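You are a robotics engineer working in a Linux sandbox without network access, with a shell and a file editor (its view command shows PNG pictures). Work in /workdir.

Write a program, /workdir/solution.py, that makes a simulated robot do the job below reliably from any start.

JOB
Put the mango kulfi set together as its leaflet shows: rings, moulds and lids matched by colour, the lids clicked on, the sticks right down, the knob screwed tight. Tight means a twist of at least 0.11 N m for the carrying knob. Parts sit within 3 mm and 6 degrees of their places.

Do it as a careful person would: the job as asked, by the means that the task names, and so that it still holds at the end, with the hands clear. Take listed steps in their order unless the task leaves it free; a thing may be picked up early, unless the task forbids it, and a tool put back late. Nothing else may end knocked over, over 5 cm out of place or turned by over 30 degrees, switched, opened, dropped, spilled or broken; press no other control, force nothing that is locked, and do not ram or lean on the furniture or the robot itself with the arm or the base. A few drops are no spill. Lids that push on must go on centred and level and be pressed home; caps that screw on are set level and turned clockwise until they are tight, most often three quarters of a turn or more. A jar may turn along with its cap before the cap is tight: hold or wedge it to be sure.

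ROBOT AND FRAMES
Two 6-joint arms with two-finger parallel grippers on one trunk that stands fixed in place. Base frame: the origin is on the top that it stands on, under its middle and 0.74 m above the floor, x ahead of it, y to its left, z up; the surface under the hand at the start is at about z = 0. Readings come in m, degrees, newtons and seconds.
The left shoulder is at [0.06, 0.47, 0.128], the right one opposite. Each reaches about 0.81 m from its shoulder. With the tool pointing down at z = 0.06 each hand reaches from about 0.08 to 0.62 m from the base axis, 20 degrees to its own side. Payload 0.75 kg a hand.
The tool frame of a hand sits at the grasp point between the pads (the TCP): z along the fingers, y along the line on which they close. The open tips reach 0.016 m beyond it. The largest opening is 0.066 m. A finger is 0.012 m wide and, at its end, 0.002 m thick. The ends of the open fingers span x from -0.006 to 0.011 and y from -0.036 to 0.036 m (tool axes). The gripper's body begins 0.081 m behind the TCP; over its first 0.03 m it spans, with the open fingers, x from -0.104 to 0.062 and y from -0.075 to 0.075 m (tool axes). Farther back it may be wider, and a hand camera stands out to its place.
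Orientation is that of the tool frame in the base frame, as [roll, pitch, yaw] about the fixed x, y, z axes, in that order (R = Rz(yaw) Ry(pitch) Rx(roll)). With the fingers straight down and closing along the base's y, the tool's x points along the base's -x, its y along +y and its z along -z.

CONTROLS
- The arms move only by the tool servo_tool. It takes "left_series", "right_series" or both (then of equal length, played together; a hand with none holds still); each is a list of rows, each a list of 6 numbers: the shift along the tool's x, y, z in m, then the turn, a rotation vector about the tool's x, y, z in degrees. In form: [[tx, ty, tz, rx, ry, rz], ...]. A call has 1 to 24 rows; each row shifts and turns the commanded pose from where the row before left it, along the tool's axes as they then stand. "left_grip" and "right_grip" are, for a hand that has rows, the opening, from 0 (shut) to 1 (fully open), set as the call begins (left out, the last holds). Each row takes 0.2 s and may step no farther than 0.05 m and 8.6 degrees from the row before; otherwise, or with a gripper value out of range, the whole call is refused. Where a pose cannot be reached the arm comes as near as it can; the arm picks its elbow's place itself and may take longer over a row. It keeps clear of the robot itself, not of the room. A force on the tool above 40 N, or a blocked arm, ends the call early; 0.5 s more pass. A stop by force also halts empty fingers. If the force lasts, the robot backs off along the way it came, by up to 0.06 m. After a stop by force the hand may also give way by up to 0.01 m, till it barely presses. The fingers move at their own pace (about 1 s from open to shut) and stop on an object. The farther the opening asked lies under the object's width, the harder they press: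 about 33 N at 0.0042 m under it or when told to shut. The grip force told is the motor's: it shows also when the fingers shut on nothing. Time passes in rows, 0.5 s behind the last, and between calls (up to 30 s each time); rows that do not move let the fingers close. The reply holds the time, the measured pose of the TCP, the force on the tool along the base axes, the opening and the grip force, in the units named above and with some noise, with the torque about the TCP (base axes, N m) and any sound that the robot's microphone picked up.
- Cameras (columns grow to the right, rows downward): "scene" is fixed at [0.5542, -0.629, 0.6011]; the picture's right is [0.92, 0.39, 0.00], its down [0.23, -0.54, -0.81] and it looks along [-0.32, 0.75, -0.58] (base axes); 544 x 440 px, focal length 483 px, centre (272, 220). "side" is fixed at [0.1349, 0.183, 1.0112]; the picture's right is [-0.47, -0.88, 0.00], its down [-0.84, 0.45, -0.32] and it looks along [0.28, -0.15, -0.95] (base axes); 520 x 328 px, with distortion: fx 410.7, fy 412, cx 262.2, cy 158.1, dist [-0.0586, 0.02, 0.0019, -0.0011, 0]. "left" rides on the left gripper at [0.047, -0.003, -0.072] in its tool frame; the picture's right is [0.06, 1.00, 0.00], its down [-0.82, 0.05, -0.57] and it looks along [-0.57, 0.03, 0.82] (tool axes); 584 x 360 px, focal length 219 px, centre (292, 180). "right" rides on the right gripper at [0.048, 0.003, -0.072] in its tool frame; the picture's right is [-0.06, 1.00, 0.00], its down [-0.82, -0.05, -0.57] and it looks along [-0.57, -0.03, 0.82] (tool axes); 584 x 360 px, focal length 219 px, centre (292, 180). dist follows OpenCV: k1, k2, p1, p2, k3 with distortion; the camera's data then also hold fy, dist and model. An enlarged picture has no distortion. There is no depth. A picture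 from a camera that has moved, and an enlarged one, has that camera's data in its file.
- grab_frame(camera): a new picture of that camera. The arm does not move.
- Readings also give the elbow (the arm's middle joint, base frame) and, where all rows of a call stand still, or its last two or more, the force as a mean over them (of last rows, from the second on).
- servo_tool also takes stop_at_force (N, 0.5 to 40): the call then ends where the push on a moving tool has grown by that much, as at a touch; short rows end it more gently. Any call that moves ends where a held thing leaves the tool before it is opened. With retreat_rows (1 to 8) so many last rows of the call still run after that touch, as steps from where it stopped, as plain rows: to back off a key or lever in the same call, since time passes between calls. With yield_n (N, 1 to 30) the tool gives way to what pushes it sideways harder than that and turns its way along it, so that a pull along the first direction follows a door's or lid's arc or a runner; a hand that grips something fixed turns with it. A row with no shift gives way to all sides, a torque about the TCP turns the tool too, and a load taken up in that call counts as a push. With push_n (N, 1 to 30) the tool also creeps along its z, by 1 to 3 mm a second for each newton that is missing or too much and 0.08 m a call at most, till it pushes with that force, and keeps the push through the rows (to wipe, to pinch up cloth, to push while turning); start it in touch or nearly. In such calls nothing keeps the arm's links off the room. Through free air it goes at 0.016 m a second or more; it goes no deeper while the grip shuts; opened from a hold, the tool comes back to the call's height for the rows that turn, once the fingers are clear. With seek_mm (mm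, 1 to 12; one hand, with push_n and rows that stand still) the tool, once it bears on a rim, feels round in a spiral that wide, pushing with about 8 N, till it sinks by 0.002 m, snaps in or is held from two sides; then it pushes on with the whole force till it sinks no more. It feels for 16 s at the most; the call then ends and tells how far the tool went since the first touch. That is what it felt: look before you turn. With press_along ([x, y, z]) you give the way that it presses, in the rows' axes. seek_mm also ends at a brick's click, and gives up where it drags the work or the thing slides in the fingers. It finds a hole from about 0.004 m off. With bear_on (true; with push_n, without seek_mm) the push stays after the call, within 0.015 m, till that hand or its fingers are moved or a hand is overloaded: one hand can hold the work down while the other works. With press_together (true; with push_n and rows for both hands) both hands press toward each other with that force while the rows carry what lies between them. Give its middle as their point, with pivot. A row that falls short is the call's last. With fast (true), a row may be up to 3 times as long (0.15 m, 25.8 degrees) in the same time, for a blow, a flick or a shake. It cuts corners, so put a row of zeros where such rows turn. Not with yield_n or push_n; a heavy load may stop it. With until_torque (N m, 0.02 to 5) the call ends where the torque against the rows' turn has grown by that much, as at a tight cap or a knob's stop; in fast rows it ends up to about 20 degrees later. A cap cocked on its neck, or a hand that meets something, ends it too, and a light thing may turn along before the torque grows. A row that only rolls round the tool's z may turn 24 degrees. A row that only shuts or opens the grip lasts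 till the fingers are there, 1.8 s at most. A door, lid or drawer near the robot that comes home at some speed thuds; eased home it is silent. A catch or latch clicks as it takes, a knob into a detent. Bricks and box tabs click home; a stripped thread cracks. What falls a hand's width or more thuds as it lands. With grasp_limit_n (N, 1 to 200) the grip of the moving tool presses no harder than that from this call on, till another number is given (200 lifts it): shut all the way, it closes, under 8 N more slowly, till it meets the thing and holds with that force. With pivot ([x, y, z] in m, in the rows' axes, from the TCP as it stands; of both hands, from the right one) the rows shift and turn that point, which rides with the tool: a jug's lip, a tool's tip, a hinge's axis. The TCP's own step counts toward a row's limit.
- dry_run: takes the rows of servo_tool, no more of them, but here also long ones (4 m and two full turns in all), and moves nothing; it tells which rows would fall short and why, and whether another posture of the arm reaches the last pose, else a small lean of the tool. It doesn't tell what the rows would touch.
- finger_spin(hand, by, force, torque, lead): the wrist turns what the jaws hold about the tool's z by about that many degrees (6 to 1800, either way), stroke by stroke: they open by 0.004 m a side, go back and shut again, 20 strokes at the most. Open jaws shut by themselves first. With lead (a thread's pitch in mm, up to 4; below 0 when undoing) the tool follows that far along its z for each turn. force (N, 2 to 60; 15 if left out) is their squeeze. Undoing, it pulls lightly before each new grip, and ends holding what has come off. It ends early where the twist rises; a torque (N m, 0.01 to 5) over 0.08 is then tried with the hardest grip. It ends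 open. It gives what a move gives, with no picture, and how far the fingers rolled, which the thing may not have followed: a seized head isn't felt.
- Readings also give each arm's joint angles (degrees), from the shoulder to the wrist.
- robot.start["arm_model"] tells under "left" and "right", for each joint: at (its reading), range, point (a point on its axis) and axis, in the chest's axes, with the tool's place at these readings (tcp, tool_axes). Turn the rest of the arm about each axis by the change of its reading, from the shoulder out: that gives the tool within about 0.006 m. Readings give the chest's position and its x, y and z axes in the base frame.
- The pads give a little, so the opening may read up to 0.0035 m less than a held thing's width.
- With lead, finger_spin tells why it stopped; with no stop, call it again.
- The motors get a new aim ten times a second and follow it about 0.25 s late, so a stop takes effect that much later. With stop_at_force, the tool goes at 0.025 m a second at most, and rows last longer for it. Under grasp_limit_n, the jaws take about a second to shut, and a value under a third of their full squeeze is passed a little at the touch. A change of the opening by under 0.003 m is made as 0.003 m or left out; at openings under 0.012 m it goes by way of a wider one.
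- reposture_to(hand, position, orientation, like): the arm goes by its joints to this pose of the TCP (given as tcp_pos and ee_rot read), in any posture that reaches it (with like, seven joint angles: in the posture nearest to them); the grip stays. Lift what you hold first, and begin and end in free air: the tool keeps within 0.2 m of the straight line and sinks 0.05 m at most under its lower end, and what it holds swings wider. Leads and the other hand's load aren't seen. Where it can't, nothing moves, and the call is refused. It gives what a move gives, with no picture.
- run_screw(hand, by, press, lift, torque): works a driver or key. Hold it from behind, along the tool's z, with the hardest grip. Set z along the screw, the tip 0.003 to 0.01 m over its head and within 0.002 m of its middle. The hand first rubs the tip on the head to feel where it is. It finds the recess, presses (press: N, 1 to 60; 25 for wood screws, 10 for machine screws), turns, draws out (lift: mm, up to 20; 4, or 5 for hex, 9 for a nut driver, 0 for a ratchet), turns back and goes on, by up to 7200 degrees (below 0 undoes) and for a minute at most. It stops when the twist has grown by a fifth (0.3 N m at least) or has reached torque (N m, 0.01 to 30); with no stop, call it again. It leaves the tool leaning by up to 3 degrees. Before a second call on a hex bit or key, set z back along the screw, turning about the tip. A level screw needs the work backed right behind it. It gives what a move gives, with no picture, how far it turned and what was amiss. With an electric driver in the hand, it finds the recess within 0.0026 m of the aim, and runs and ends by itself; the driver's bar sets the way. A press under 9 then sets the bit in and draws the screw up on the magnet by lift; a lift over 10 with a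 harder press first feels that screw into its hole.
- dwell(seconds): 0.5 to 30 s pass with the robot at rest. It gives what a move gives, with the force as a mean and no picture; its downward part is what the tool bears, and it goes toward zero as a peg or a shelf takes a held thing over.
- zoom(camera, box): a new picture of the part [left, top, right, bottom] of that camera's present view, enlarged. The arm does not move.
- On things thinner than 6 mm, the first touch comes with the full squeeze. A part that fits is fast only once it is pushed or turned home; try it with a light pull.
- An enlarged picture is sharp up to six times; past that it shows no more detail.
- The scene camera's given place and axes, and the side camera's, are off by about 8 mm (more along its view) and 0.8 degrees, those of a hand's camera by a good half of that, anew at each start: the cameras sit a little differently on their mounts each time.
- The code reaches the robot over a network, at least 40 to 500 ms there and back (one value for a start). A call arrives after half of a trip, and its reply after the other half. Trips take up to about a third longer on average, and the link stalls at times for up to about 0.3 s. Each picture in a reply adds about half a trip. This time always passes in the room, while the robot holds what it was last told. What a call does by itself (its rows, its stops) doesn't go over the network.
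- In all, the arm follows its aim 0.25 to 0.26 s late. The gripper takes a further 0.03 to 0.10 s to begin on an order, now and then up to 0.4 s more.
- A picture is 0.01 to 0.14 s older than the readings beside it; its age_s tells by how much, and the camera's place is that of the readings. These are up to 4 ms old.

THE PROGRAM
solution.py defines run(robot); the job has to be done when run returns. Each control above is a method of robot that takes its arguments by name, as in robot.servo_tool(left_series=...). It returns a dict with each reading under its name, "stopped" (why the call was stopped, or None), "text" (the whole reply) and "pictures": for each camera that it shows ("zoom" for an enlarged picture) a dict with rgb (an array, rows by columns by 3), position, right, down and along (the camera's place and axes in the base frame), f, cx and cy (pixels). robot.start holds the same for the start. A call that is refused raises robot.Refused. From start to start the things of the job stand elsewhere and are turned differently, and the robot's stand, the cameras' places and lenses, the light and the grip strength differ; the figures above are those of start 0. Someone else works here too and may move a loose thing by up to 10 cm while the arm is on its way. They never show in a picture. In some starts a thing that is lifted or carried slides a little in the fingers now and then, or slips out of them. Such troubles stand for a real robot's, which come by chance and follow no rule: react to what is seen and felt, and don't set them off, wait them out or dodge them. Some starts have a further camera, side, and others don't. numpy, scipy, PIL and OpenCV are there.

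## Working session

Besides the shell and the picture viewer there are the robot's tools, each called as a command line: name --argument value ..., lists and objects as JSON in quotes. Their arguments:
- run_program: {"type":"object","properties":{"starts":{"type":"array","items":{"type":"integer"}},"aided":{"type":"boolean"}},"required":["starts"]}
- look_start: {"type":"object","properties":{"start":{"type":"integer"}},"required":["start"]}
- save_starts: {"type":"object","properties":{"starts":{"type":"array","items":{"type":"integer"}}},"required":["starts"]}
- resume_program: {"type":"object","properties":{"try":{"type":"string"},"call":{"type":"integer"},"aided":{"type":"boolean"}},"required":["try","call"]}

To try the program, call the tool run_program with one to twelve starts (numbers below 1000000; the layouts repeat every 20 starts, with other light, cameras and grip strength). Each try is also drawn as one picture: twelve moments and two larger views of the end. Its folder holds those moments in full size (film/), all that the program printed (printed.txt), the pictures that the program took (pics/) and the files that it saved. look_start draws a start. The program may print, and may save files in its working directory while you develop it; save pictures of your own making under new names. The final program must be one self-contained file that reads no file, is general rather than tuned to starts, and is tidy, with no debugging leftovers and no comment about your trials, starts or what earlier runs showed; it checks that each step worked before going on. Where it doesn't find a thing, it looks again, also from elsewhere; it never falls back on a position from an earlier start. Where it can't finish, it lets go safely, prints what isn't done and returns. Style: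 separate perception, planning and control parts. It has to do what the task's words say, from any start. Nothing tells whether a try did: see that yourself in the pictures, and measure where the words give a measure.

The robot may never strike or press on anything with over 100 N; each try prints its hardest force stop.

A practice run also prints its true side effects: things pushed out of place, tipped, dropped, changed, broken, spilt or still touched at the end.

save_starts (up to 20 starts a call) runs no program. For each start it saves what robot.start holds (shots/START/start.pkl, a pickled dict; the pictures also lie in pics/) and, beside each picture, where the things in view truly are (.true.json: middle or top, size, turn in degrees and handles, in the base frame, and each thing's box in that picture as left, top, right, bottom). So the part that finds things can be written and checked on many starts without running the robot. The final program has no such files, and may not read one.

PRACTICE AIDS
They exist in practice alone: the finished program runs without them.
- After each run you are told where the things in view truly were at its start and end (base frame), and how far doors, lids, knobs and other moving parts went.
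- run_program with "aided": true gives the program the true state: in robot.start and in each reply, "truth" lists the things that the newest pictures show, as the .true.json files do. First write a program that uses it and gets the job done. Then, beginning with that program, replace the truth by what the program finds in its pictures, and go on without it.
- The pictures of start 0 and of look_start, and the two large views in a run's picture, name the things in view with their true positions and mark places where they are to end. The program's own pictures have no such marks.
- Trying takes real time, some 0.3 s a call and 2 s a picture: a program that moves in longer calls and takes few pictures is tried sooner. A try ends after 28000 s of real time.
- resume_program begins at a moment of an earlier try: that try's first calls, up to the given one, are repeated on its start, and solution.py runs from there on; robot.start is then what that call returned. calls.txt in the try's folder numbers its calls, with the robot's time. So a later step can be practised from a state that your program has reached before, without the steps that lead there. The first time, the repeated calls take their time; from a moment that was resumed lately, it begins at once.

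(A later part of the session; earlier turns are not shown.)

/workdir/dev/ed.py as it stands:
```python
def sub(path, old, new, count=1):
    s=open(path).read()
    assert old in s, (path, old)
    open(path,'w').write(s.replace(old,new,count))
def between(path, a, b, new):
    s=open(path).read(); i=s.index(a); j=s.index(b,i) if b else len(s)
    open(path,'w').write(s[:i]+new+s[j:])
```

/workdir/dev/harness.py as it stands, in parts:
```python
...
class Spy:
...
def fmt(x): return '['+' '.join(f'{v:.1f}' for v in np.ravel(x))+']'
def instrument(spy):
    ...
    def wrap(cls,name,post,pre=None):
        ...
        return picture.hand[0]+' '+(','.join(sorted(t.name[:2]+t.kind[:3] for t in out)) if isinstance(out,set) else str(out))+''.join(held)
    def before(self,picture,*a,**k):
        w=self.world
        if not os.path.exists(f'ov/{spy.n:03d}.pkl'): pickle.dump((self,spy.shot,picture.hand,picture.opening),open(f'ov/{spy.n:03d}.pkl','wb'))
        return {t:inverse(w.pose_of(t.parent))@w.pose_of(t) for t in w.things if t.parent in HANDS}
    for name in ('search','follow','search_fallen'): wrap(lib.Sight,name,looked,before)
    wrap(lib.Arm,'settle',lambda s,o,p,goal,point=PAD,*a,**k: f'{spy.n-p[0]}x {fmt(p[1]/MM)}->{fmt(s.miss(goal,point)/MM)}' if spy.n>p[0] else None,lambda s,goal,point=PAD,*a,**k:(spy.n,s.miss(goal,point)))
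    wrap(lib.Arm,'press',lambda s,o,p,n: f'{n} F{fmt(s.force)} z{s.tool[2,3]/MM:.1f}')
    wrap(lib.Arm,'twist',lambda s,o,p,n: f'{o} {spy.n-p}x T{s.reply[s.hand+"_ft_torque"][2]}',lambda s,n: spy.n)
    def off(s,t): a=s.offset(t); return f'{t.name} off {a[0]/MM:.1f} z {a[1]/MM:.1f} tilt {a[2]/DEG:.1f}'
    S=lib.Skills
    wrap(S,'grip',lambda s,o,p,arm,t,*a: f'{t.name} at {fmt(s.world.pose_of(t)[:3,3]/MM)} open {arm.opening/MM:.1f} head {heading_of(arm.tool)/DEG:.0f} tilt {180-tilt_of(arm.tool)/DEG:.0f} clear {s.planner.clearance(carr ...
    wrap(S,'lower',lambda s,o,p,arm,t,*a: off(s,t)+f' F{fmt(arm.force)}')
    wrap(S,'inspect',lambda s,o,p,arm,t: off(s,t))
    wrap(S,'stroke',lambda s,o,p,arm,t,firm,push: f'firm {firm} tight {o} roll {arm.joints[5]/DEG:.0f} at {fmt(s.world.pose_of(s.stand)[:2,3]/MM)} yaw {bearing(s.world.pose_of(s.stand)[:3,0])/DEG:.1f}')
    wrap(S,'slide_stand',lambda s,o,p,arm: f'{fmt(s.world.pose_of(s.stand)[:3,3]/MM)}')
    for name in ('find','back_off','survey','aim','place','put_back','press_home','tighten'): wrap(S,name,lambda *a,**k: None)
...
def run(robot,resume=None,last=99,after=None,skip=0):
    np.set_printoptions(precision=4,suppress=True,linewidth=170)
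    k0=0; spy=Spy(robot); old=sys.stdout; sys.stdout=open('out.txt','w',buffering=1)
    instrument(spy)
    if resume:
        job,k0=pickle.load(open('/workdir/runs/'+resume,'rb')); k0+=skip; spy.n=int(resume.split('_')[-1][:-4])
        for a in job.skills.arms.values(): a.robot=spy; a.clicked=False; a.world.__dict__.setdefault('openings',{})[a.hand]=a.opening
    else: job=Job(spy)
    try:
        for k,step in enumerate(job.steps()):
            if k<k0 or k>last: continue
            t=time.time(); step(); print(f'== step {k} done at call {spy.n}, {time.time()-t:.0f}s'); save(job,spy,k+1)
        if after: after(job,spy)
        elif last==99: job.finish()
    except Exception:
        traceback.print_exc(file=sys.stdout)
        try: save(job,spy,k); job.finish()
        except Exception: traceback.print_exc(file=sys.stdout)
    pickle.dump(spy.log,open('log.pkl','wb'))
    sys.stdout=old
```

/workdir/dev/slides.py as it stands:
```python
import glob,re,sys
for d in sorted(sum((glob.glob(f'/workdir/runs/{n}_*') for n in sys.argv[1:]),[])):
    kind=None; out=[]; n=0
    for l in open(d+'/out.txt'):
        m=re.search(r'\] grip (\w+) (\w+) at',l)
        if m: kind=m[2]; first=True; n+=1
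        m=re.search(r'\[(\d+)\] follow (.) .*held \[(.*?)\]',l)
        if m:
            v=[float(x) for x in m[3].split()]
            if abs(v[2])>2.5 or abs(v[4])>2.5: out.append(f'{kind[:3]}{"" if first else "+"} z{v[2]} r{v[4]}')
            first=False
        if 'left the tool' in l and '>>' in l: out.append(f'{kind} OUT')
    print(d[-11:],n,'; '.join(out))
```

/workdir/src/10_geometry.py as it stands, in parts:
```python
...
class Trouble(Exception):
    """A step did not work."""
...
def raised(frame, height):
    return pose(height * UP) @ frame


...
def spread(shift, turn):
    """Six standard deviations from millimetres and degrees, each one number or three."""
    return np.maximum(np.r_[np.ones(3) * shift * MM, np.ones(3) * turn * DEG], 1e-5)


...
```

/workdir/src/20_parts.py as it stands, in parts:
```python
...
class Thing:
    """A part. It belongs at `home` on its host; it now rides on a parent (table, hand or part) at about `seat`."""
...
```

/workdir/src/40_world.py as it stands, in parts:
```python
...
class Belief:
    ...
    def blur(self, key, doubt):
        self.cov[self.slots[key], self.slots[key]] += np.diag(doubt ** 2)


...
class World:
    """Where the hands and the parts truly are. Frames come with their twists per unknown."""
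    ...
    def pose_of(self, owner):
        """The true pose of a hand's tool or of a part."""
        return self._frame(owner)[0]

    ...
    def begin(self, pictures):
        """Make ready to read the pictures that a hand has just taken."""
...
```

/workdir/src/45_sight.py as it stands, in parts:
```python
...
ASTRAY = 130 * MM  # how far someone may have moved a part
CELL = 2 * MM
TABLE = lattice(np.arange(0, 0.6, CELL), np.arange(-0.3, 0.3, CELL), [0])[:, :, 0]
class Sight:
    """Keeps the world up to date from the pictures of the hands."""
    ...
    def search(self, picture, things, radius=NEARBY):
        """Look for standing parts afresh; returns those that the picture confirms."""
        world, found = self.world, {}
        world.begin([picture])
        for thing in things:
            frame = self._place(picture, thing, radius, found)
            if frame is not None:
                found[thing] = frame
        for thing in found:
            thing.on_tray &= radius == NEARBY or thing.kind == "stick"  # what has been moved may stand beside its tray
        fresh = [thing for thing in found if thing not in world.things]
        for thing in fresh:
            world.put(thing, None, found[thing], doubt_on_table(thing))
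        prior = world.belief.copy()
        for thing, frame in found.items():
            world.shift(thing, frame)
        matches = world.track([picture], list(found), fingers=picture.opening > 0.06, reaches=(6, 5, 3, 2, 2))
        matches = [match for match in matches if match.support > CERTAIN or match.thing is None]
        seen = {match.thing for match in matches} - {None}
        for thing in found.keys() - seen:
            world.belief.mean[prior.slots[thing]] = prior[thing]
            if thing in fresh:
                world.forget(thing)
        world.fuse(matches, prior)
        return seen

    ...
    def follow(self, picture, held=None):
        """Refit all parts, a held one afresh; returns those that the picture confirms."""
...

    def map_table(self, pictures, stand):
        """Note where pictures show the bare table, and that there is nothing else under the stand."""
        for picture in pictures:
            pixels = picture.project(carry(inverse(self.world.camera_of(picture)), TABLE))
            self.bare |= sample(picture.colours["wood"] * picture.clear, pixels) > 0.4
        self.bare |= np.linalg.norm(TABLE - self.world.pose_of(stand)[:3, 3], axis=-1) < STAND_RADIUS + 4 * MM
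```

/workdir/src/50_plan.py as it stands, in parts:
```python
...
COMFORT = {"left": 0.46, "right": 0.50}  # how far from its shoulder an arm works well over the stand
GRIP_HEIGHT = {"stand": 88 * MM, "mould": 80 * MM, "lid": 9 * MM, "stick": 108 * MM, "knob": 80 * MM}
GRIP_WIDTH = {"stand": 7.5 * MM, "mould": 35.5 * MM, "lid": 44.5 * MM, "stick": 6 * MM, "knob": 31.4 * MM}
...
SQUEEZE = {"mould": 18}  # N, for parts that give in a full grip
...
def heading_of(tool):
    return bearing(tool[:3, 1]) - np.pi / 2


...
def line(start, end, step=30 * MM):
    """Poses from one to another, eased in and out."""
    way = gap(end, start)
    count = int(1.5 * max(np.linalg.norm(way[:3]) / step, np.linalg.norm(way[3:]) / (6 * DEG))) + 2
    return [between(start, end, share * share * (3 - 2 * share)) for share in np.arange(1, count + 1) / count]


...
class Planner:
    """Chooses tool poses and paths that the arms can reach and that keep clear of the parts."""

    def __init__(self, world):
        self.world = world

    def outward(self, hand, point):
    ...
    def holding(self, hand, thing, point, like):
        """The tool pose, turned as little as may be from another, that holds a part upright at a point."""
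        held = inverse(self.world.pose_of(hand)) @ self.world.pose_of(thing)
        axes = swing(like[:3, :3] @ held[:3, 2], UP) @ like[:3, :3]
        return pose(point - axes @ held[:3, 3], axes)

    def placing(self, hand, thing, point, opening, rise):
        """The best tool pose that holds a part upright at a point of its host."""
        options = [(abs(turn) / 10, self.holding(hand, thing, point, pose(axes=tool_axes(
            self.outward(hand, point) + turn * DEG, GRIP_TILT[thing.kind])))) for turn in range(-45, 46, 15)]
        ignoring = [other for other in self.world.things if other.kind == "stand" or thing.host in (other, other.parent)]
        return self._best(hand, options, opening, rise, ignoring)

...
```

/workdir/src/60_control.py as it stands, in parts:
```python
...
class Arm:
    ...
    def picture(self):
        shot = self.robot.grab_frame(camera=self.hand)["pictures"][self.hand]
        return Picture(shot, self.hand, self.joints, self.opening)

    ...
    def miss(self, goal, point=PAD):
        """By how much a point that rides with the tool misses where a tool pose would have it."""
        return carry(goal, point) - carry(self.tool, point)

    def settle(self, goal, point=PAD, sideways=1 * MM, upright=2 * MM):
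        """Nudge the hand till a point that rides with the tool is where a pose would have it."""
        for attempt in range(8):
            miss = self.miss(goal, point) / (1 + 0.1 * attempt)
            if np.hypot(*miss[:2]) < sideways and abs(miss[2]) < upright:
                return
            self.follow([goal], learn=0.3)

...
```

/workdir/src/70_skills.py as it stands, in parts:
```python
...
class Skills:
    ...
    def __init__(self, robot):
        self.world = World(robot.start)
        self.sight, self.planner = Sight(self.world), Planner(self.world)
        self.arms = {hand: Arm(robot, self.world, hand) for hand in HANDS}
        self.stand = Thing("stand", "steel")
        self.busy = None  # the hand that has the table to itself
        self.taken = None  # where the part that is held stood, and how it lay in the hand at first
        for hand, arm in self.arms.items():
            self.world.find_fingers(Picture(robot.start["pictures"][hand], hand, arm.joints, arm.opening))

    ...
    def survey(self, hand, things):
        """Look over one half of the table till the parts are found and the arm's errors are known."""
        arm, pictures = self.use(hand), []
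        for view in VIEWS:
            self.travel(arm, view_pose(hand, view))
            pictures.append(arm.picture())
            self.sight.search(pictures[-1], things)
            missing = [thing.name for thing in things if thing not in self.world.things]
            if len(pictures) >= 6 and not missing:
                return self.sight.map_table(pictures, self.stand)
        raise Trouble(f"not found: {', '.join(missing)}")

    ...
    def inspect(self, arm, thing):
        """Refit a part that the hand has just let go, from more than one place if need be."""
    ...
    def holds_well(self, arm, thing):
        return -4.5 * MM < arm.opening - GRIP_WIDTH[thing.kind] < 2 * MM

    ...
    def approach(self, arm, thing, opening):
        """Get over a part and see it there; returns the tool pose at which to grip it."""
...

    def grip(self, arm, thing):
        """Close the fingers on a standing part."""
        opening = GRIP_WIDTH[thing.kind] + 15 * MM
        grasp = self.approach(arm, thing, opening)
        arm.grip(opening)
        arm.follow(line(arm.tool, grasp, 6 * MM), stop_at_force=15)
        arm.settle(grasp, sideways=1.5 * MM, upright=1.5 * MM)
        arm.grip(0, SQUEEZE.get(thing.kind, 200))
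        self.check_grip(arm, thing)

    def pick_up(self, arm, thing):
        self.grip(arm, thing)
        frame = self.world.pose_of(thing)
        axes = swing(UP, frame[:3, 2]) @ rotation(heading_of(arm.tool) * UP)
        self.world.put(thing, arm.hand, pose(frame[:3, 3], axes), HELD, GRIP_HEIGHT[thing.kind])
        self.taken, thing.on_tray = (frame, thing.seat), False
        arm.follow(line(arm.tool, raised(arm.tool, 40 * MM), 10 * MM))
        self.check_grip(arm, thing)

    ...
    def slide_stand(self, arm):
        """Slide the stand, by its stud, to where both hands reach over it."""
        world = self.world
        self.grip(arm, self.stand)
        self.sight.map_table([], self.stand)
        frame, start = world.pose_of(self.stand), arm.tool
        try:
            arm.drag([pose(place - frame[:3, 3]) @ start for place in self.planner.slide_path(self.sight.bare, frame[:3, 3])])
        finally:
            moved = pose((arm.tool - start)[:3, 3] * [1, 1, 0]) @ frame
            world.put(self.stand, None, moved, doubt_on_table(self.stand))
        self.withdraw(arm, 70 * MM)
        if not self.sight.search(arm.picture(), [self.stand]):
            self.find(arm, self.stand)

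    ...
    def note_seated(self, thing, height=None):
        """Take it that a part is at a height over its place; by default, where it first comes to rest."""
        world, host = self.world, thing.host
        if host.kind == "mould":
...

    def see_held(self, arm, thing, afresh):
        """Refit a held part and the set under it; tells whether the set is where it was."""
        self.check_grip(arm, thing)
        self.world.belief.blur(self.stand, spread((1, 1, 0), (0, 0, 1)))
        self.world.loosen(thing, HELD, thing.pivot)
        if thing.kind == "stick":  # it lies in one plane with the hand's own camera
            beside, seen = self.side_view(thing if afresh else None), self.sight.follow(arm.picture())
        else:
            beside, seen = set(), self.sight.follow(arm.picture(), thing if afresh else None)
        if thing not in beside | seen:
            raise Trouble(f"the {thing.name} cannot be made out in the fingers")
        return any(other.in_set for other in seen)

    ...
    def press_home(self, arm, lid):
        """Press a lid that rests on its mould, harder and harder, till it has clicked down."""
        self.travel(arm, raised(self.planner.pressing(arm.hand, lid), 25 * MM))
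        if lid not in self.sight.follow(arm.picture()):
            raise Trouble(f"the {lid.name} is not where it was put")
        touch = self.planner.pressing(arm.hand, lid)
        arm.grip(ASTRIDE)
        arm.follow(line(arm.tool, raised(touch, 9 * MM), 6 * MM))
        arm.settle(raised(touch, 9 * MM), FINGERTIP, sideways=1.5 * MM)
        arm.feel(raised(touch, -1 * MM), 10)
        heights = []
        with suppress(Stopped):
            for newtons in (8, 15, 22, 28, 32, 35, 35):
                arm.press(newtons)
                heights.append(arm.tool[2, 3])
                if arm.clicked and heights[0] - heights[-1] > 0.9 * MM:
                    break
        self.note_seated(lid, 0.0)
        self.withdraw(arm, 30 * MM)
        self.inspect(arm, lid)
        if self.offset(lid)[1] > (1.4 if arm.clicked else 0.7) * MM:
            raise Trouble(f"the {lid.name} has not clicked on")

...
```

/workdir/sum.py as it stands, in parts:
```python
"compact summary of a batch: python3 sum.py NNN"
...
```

```bash
cd /workdir; python3 - <<'EOF'
import sys; sys.path.insert(0,'dev')
from ed import *
P='src/50_plan.py'
sub(P,'"mould": 80 * MM, "lid": 9 * MM, "stick": 108 * MM, "knob": 80 * MM}','"mould": 76 * MM, "lid": 9 * MM, "stick": 108 * MM, "knob": 78 * MM}')
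sub(P,'''        options = [(abs(turn) / 10, self.holding(''','''        best = 30 if thing.kind == "stick" else 0  # so the two hands see a stick from different sides
        options = [(abs(turn - best) / 10, self.holding(''')
P='src/70_skills.py'
sub(P,'GRIP_WIDTH[thing.kind] < 2 * MM','GRIP_WIDTH[thing.kind] < 1 * MM')
between(P,'    def grip(self, arm, thing)','    def pick_up','''    def grip(self, arm, thing):
        """Close the fingers on a standing part; a little higher, if they close on a mould's collar."""
        opening = GRIP_WIDTH[thing.kind] + 15 * MM
        grasp = self.approach(arm, thing, opening)
        arm.grip(opening)
        arm.follow(line(arm.tool, grasp, 6 * MM), stop_at_force=15)
        for _ in range(3):
            arm.settle(grasp, sideways=1.5 * MM, upright=1.2 * MM)
            arm.grip(0, SQUEEZE.get(thing.kind, 200))
            if self.holds_well(arm, thing):
                return
            grasp = raised(grasp, 2.2 * MM - arm.miss(grasp)[2])
            arm.grip(opening)
        raise Trouble(f"the {thing.name} cannot be gripped")

''')
sub(P,'''        if lid not in self.sight.follow(arm.picture()):
            raise Trouble(f"the {lid.name} is not where it was put")
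''','''        self.note_seated(lid)
        self.inspect(arm, lid)
''')
sub(P,'''        self.world.belief.blur(self.stand, spread((1, 1, 0), (0, 0, 1)))
        self.world.loosen''','''        self.world.loosen''')
P='src/45_sight.py'
sub(P,'''        world.begin([picture])
        if held:''','''        world.begin([picture])
        world.belief.blur(self.stand, CREEP)
        if held:''')
sub(P,'''    def __init__(self, world):
        self.world = world
''','''    def __init__(self, world, stand):
        self.world, self.stand = world, stand
''')
sub(P,'CELL = 2','CREEP = spread((0.8, 0.8, 0), (0, 0, 0.8))  # how far the stand may give between two looks\nCELL = 2')
sub(P,'def map_table(self, pictures, stand):','def map_table(self, pictures):')
sub(P,'self.world.pose_of(stand)[:3, 3], axis=-1)','self.world.pose_of(self.stand)[:3, 3], axis=-1)')
P='src/70_skills.py'
sub(P,'''        self.world = World(robot.start)
        self.sight, self.planner = Sight(self.world), Planner(self.world)
''','''        self.world, self.stand = World(robot.start), Thing("stand", "steel")
        self.sight, self.planner = Sight(self.world, self.stand), Planner(self.world)
''')
sub(P,'''        self.stand = Thing("stand", "steel")
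        self.busy''','''        self.busy''')
sub(P,'map_table(pictures, self.stand)','map_table(pictures)')
sub(P,'map_table([], self.stand)','map_table([])')
sub('dev/harness.py',"    else: job=Job(spy)","        job.skills.sight.stand=job.stand\n    else: job=Job(spy)")
sub('dev/harness.py',"    wrap(lib.Arm,'twist'","    wrap(lib.Arm,'grip',lambda s,o,p,opening,squeeze=200: f'shut {s.opening/MM:.1f}' if squeeze==18 else None)\n    wrap(lib.Arm,'twist'")
sub('dev/harness.py',"wrap(S,'lower',lambda s,o,p,arm,t,*a: off(s,t)+f' F{fmt(arm.force)}')","wrap(S,'lower',lambda s,o,p,arm,t,*a: off(s,t)+f' F{fmt(arm.force)} head {heading_of(arm.tool)/DEG%360:.0f}')")
EOF
./build.sh; cp solution.py /tmp/sol_a.py; cp dev/full.py solution.py
```

```text
1628 solution.py
```

run_program --starts '[73,45,46,47,48,49]'

```text
start 73: the program ran to its end; ended at 1186 s after 604 calls; force stops 0; side effects: none; picture: runs/027_start73/film.png
truly, at the start (base frame, m): kulfi stand middle [0.375, 0.006, 0.047], turned -91.0 degrees; red kulfi mould middle [0.448, 0.276, 0.045], turned -92.0 degrees; yellow kulfi mould middle [0.359, 0.319, 0.045], turned -92.0 degrees; green kulfi mould middle [0.45, 0.356, 0.045], turned -92.0 degrees; blue kulfi mould middle [0.446, 0.196, 0.045], turned -92.0 degrees; white kulfi mould middle [0.357, 0.239, 0.045], turned -92.0 degrees; bamboo stick middle [0.433, -0.156, 0.069], turned -84.0 degrees; bamboo stick middle [0.438, -0.201, 0.069], turned -83.0 degrees; bamboo stick middle [0.443, -0.246, 0.069], turned -84.0 degrees; bamboo stick middle [0.448, -0.29, 0.069], turned -83.0 degrees; bamboo stick middle [0.453, -0.335, 0.069], turned -84.0 degrees; red mould lid middle [0.358, -0.336, 0.015], turned -84.0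 degrees; yellow mould lid middle [0.34, -0.177, 0.015], turned -84.0 degrees; green mould lid middle [0.26, -0.226, 0.015], turned -84.0 degrees; blue mould lid middle [0.349, -0.256, 0.015], turned -84.0 degrees; white mould lid middle [0.269, -0.306, 0.015], turned -84.0 degrees
truly, at the end (base frame, m): kulfi stand middle [0.183, 0.014, 0.047], turned -82.0 degrees; red kulfi mould middle [0.128, 0.007, 0.055], turned -145.0 degrees; yellow kulfi mould middle [0.174, -0.04, 0.055], turned -144.0 degrees; green kulfi mould middle [0.232, -0.012, 0.055], turned -153.0 degrees; blue kulfi mould middle [0.223, 0.052, 0.055], turned -128.0 degrees; white kulfi mould middle [0.159, 0.064, 0.055], turned -144.0 degrees; bamboo stick middle [0.223, 0.052, 0.083], turned 0.0 degrees; bamboo stick middle [0.16, 0.064, 0.083], turned -5.0 degrees; bamboo stick middle [0.232, -0.013, 0.083], turned -16.0 degrees; bamboo stick middle [0.128, 0.007, 0.083], turned 9.0 degrees; bamboo stick middle [0.174, -0.04, 0.083], turned -12.0 degrees; red mould lid middle [0.128, 0.007, 0.095], turned -14.0 degrees; yellow mould lid middle [0.174, -0.04, 0.095], turned -12.0 degrees; green mould lid middle [0.232, -0.012, 0.095], turned -66.0 degrees; blue mould lid middle [0.223, 0.052, 0.095], turned -104.0 degrees; white mould lid middle [0.159, 0.064, 0.095], turned -46.0 degrees

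start 45: the program ran to its end; ended at 1000 s after 593 calls; force stops 0; side effects: none; picture: runs/027_start45/film.png
truly, at the start (base frame, m): kulfi stand middle [0.338, 0.066, 0.047], turned -91.0 degrees; red kulfi mould middle [0.425, 0.305, 0.045], turned -96.0 degrees; yellow kulfi mould middle [0.34, 0.354, 0.045], turned -96.0 degrees; green kulfi mould middle [0.434, 0.384, 0.045], turned -96.0 degrees; blue kulfi mould middle [0.417, 0.225, 0.045], turned -96.0 degrees; white kulfi mould middle [0.332, 0.275, 0.045], turned -96.0 degrees; bamboo stick middle [0.436, -0.102, 0.069], turned -90.0 degrees; bamboo stick middle [0.435, -0.147, 0.069], turned -90.0 degrees; bamboo stick middle [0.435, -0.192, 0.069], turned -90.0 degrees; bamboo stick middle [0.435, -0.237, 0.069], turned -90.0 degrees; bamboo stick middle [0.435, -0.282, 0.069], turned -90.0 degrees; red mould lid middle [0.34, -0.271, 0.015], turned -90.0 degrees; yellow mould lid middle [0.341, -0.111, 0.015], turned -90.0 degrees; green mould lid middle [0.255, -0.151, 0.015], turned -90.0 degrees; blue mould lid middle [0.34, -0.191, 0.015], turned -90.0 degrees; white mould lid middle [0.255, -0.231, 0.015], turned -90.0 degrees
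truly, at the end (base frame, m): kulfi stand middle [0.188, 0.025, 0.047], turned -103.0 degrees; red kulfi mould middle [0.133, 0.038, 0.055], turned -164.0 degrees; yellow kulfi mould middle [0.159, -0.023, 0.055], turned -168.0 degrees; green kulfi mould middle [0.224, -0.017, 0.055], turned -153.0 degrees; blue kulfi mould middle [0.239, 0.046, 0.055], turned -130.0 degrees; white kulfi mould middle [0.184, 0.08, 0.055], turned -140.0 degrees; bamboo stick middle [0.185, 0.079, 0.083], turned -9.0 degrees; bamboo stick middle [0.239, 0.047, 0.083], turned -13.0 degrees; bamboo stick middle [0.133, 0.038, 0.083], turned -4.0 degrees; bamboo stick middle [0.224, -0.017, 0.083], turned 4.0 degrees; bamboo stick middle [0.16, -0.023, 0.083], turned -7.0 degrees; red mould lid middle [0.133, 0.038, 0.095], turned -17.0 degrees; yellow mould lid middle [0.159, -0.023, 0.095], turned -112.0 degrees; green mould lid middle [0.224, -0.017, 0.095], turned -94.0 degrees; blue mould lid middle [0.239, 0.046, 0.095], turned -83.0 degrees; white mould lid middle [0.184, 0.08, 0.095], turned -50.0 degrees

start 46: the program ran to its end; ended at 1012 s after 608 calls; force stops 0; side effects: none; picture: runs/027_start46/film.png
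truly, at the start (base frame, m): kulfi stand middle [0.305, 0.065, 0.047], turned -41.0 degrees; red kulfi mould middle [0.45, 0.33, 0.045], turned -90.0 degrees; yellow kulfi mould middle [0.36, 0.37, 0.045], turned -90.0 degrees; green kulfi mould middle [0.45, 0.41, 0.045], turned -90.0 degrees; blue kulfi mould middle [0.45, 0.25, 0.045], turned -90.0 degrees; white kulfi mould middle [0.36, 0.29, 0.045], turned -90.0 degrees; bamboo stick middle [0.456, -0.113, 0.069], turned -88.0 degrees; bamboo stick middle [0.457, -0.158, 0.069], turned -88.0 degrees; bamboo stick middle [0.459, -0.203, 0.069], turned -88.0 degrees; bamboo stick middle [0.461, -0.248, 0.069], turned -88.0 degrees; bamboo stick middle [0.462, -0.293, 0.069], turned -88.0 degrees; red mould lid middle [0.367, -0.287, 0.015], turned -88.0 degrees; yellow mould lid middle [0.361, -0.127, 0.015], turned -88.0 degrees; green mould lid middle [0.278, -0.17, 0.015], turned -88.0 degrees; blue mould lid middle [0.364, -0.207, 0.015], turned -88.0 degrees; white mould lid middle [0.281, -0.25, 0.015], turned -88.0 degrees
truly, at the end (base frame, m): kulfi stand middle [0.185, 0.015, 0.047], turned -43.0 degrees; red kulfi mould middle [0.146, -0.025, 0.055], turned -142.0 degrees; yellow kulfi mould middle [0.212, -0.034, 0.055], turned -137.0 degrees; green kulfi mould middle [0.239, 0.024, 0.055], turned -145.0 degrees; blue kulfi mould middle [0.193, 0.07, 0.055], turned -136.0 degrees; white kulfi mould middle [0.134, 0.04, 0.055], turned -145.0 degrees; bamboo stick middle [0.193, 0.069, 0.083], turned -7.0 degrees; bamboo stick middle [0.24, 0.024, 0.083], turned 1.0 degrees; bamboo stick middle [0.135, 0.04, 0.083], turned 18.0 degrees; bamboo stick middle [0.211, -0.034, 0.083], turned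 -13.0 degrees; bamboo stick middle [0.146, -0.025, 0.083], turned -4.0 degrees; red mould lid middle [0.146, -0.025, 0.095], turned -7.0 degrees; yellow mould lid middle [0.212, -0.034, 0.095], turned -21.0 degrees; green mould lid middle [0.239, 0.024, 0.095], turned -59.0 degrees; blue mould lid middle [0.193, 0.07, 0.095], turned -9.0 degrees; white mould lid middle [0.134, 0.04, 0.095], turned -68.0 degrees

start 47: the program ran to its end; ended at 1081 s after 601 calls; force stops 0; side effects: none; picture: runs/027_start47/film.png
truly, at the start (base frame, m): kulfi stand middle [0.34, 0.058, 0.047], turned -102.0 degrees; red kulfi mould middle [0.439, 0.326, 0.045], turned -92.0 degrees; yellow kulfi mould middle [0.35, 0.369, 0.045], turned -92.0 degrees; green kulfi mould middle [0.441, 0.406, 0.045], turned -92.0 degrees; blue kulfi mould middle [0.437, 0.246, 0.045], turned -92.0 degrees; white kulfi mould middle [0.348, 0.289, 0.045], turned -92.0 degrees; bamboo stick middle [0.423, -0.102, 0.069], turned -89.0 degrees; bamboo stick middle [0.424, -0.147, 0.069], turned -89.0 degrees; bamboo stick middle [0.425, -0.192, 0.069], turned -89.0 degrees; bamboo stick middle [0.426, -0.237, 0.069], turned -89.0 degrees; bamboo stick middle [0.427, -0.282, 0.069], turned -89.0 degrees; red mould lid middle [0.332, -0.274, 0.015], turned -89.0 degrees; yellow mould lid middle [0.328, -0.114, 0.015], turned -89.0 degrees; green mould lid middle [0.244, -0.156, 0.015], turned -89.0 degrees; blue mould lid middle [0.33, -0.194, 0.015], turned -89.0 degrees; white mould lid middle [0.246, -0.236, 0.015], turned -89.0 degrees
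truly, at the end (base frame, m): kulfi stand middle [0.169, 0.018, 0.047], turned -103.0 degrees; red kulfi mould middle [0.116, 0.031, 0.055], turned -148.0 degrees; yellow kulfi mould middle [0.14, -0.029, 0.055], turned -153.0 degrees; green kulfi mould middle [0.207, -0.023, 0.055], turned -157.0 degrees; blue kulfi mould middle [0.22, 0.041, 0.055], turned -126.0 degrees; white kulfi mould middle [0.165, 0.075, 0.055], turned -142.0 degrees; bamboo stick middle [0.165, 0.074, 0.083], turned -4.0 degrees; bamboo stick middle [0.221, 0.04, 0.083], turned -9.0 degrees; bamboo stick middle [0.116, 0.031, 0.083], turned 3.0 degrees; bamboo stick middle [0.207, -0.023, 0.083], turned -9.0 degrees; bamboo stick middle [0.14, -0.03, 0.083], turned -3.0 degrees; red mould lid middle [0.116, 0.031, 0.095], turned -11.0 degrees; yellow mould lid middle [0.14, -0.029, 0.095], turned -94.0 degrees; green mould lid middle [0.207, -0.023, 0.095], turned -94.0 degrees; blue mould lid middle [0.22, 0.041, 0.095], turned -77.0 degrees; white mould lid middle [0.165, 0.075, 0.095], turned -49.0 degrees

start 48: the program ran to its end; ended at 1426 s after 837 calls; force stops 0; side effects: none; picture: runs/027_start48/film.png
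truly, at the start (base frame, m): kulfi stand middle [0.35, 0.055, 0.047], turned -71.0 degrees; red kulfi mould middle [0.415, 0.325, 0.045], turned -91.0 degrees; yellow kulfi mould middle [0.326, 0.367, 0.045], turned -91.0 degrees; green kulfi mould middle [0.416, 0.405, 0.045], turned -91.0 degrees; blue kulfi mould middle [0.413, 0.245, 0.045], turned -91.0 degrees; white kulfi mould middle [0.324, 0.287, 0.045], turned -91.0 degrees; bamboo stick middle [0.455, -0.11, 0.069], turned -90.0 degrees; bamboo stick middle [0.455, -0.155, 0.069], turned -90.0 degrees; bamboo stick middle [0.455, -0.2, 0.069], turned -90.0 degrees; bamboo stick middle [0.455, -0.245, 0.069], turned -90.0 degrees; bamboo stick middle [0.455, -0.29, 0.069], turned -90.0 degrees; red mould lid middle [0.36, -0.28, 0.015], turned -90.0 degrees; yellow mould lid middle [0.36, -0.12, 0.015], turned -90.0 degrees; green mould lid middle [0.275, -0.16, 0.015], turned -90.0 degrees; blue mould lid middle [0.36, -0.2, 0.015], turned -90.0 degrees; white mould lid middle [0.275, -0.24, 0.015], turned -90.0 degrees
truly, at the end (base frame, m): kulfi stand middle [0.182, 0.014, 0.047], turned -69.0 degrees; red kulfi mould middle [0.129, -0.005, 0.055], turned -147.0 degrees; yellow kulfi mould middle [0.184, -0.042, 0.055], turned -142.0 degrees; green kulfi mould middle [0.235, -0.002, 0.055], turned -150.0 degrees; blue kulfi mould middle [0.213, 0.06, 0.055], turned -131.0 degrees; white kulfi mould middle [0.147, 0.058, 0.055], turned -141.0 degrees; bamboo stick middle [0.214, 0.061, 0.083], turned -9.0 degrees; bamboo stick middle [0.148, 0.057, 0.083], turned -4.0 degrees; bamboo stick middle [0.519, -0.217, 0.02], turned -98.0 degrees; bamboo stick middle [0.129, -0.004, 0.083], turned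 42.0 degrees; bamboo stick middle [0.235, -0.002, 0.083], turned -14.0 degrees; red mould lid middle [0.129, -0.005, 0.095], turned 1.0 degrees; yellow mould lid middle [0.184, -0.042, 0.095], turned -10.0 degrees; green mould lid middle [0.235, -0.002, 0.095], turned -76.0 degrees; blue mould lid middle [0.213, 0.06, 0.095], turned -103.0 degrees; white mould lid middle [0.147, 0.058, 0.095], turned -86.0 degrees

start 49: the program ran to its end; ended at 1040 s after 594 calls; force stops 0; side effects: none; picture: runs/027_start49/film.png
truly, at the start (base frame, m): kulfi stand middle [0.33, 0.055, 0.047], turned -5.0 degrees; red kulfi mould middle [0.43, 0.321, 0.045], turned -82.0 degrees; yellow kulfi mould middle [0.336, 0.349, 0.045], turned -82.0 degrees; green kulfi mould middle [0.419, 0.401, 0.045], turned -82.0 degrees; blue kulfi mould middle [0.441, 0.242, 0.045], turned -82.0 degrees; white kulfi mould middle [0.346, 0.27, 0.045], turned -82.0 degrees; bamboo stick middle [0.413, -0.098, 0.069], turned -86.0 degrees; bamboo stick middle [0.416, -0.143, 0.069], turned -86.0 degrees; bamboo stick middle [0.419, -0.188, 0.069], turned -86.0 degrees; bamboo stick middle [0.422, -0.233, 0.069], turned -86.0 degrees; bamboo stick middle [0.425, -0.278, 0.069], turned -86.0 degrees; red mould lid middle [0.329, -0.274, 0.015], turned -86.0 degrees; yellow mould lid middle [0.319, -0.115, 0.015], turned -86.0 degrees; green mould lid middle [0.237, -0.16, 0.015], turned -86.0 degrees; blue mould lid middle [0.324, -0.194, 0.015], turned -86.0 degrees; white mould lid middle [0.242, -0.24, 0.015], turned -86.0 degrees
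truly, at the end (base frame, m): kulfi stand middle [0.18, 0.014, 0.047], turned -13.0 degrees; red kulfi mould middle [0.168, -0.041, 0.055], turned -130.0 degrees; yellow kulfi mould middle [0.227, -0.015, 0.055], turned -136.0 degrees; green kulfi mould middle [0.224, 0.051, 0.055], turned -131.0 degrees; blue kulfi mould middle [0.159, 0.066, 0.055], turned -124.0 degrees; white kulfi mould middle [0.124, 0.01, 0.055], turned -130.0 degrees; bamboo stick middle [0.224, 0.051, 0.083], turned -11.0 degrees; bamboo stick middle [0.16, 0.066, 0.083], turned -5.0 degrees; bamboo stick middle [0.227, -0.015, 0.083], turned 1.0 degrees; bamboo stick middle [0.124, 0.011, 0.083], turned 1.0 degrees; bamboo stick middle [0.169, -0.042, 0.083], turned -9.0 degrees; red mould lid middle [0.168, -0.041, 0.095], turned -17.0 degrees; yellow mould lid middle [0.227, -0.015, 0.095], turned -116.0 degrees; green mould lid middle [0.224, 0.051, 0.095], turned -74.0 degrees; blue mould lid middle [0.159, 0.066, 0.095], turned -143.0 degrees; white mould lid middle [0.124, 0.01, 0.095], turned -58.0 degrees
```

```bash
cd /workdir; python3 sum.py 027 8; python3 dev/slides.py 027; for d in runs/027_*; do grep -h "grip shut" $d/out.txt | awk '{printf $4" "}'; echo; done
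```

```text
# 027_start45 OK == step 18 done at call 590, 222s  [184.6 23.6 -0.0] 
     [508] follow l held [0.2 0.1 -3.6 -0.4 -0.4 -0.0]
# 027_start46 OK == step 18 done at call 605, 226s  [184.8 16.2 0.0] 
     [390] follow l held [1.2 -2.9 1.1 1.3 0.6 -0.6]
     [520] follow l held [0.4 0.1 -3.6 0.3 -0.3 0.0]
# 027_start47 OK == step 18 done at call 598, 240s  [165.4 16.2 -0.0] 
     [143] follow l held [0.5 0.8 6.8 -0.5 0.2 0.1] (2s)
     [382] follow l held [0.8 -3.1 1.7 1.3 -0.0 -0.7]
     [383] follow r held [-0.2 3.1 1.0 -1.3 -0.2 0.7]
# 027_start48 FAIL == step 16 done at call 615, 39s  [182.1 14.9 0.0] 
     [438] follow l held [-1.8 -3.0 2.6 1.4 -1.0 -0.6]
     [439] follow r held [2.6 4.1 0.3 -1.7 1.4 0.7]
     [444] >> stopped in row 5 (right hand): the force on the tool changed by as much as was asked; the commanded pose now lies on the row's line, as far along as the tool got
     [446] !! lower: the bamboo stick does not sit right
     [450] follow l held [4.8 -2.9 2.1 1.3 3.1 -0.6]
     [453] follow l held [0.5 3.4 -1.8 -1.5 0.5 0.7]
     [456] follow l held [-0.7 -4.1 2.7 1.8 -0.9 -0.9]
     [459] >> stopped in row 7 (right hand): the force on the tool changed by as much as was asked; the commanded pose now lies on the row's line, as far along as the tool got
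     ... 125 more
# 027_start49 OK == step 18 done at call 591, 223s  [174.5 13.5 0.0] 
     [90] follow l held [-0.5 0.3 3.9 -0.4 0.4 0.1]
     [511] follow l held [0.5 0.1 -3.8 0.8 -0.5 -0.0]
# 027_start73 OK == step 18 done at call 601, 257s  [185.5 13.1 -0.0] 
     [61] search l  held [-0.0 0.0 -0.0 0.0 -0.0 -0.0]
     [100] search l  held [0.0 0.0 0.0 -0.0 0.0 -0.0]
     [105] search l basti
     [440] follow l held [0.7 -2.6 1.1 1.3 0.7 -0.5]
     [518] follow l held [0.5 -0.2 -2.9 0.0 -0.2 0.0]
027_start45 17 kno z-3.6 r-0.4
027_start46 17 kno z-3.6 r-0.3
027_start47 17 mou z6.8 r0.2
027_start48 16 sti z2.6 r-1.0; sti+ z2.1 r3.1; sti+ z2.7 r-0.9; sti+ z-12.9 r5.7; sti z5.4 r2.7
027_start49 17 mou z3.9 r0.4; kno z-3.8 r-0.5
027_start73 17 kno z-2.9 r-0.2
42.7 34.7 42.7 34.7 42.7 35.3 38.8 34.3 38.8 34.3 
42.8 34.2 42.8 34.4 34.6 38.8 34.0 38.6 34.4 
38.7 34.5 42.6 34.6 42.5 34.5 42.6 34.2 42.6 34.6 
38.7 34.4 42.6 34.1 42.9 34.6 42.6 34.6 42.7 34.6 
42.7 34.6 42.6 34.6 42.6 34.4 42.6 34.6 42.6 34.2 
42.5 34.3 42.6 34.6 42.7 34.3 42.2 34.2 38.8 34.6 
```

```bash
cd /workdir; ls; wc -l src/*
```

```text
build.sh
dev
lids.sh
montage.py
o.sh
ortho.py
pics
runs
shots
solution.py
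span.sh
src
src_proto
start0
sum.py
view
    7 src/00_doc.txt
  144 src/10_geometry.py
  150 src/20_parts.py
   94 src/30_picture.py
  367 src/40_world.py
   94 src/45_sight.py
  186 src/50_plan.py
  147 src/60_control.py
  337 src/70_skills.py
  102 src/80_job.py
 1628 total
```

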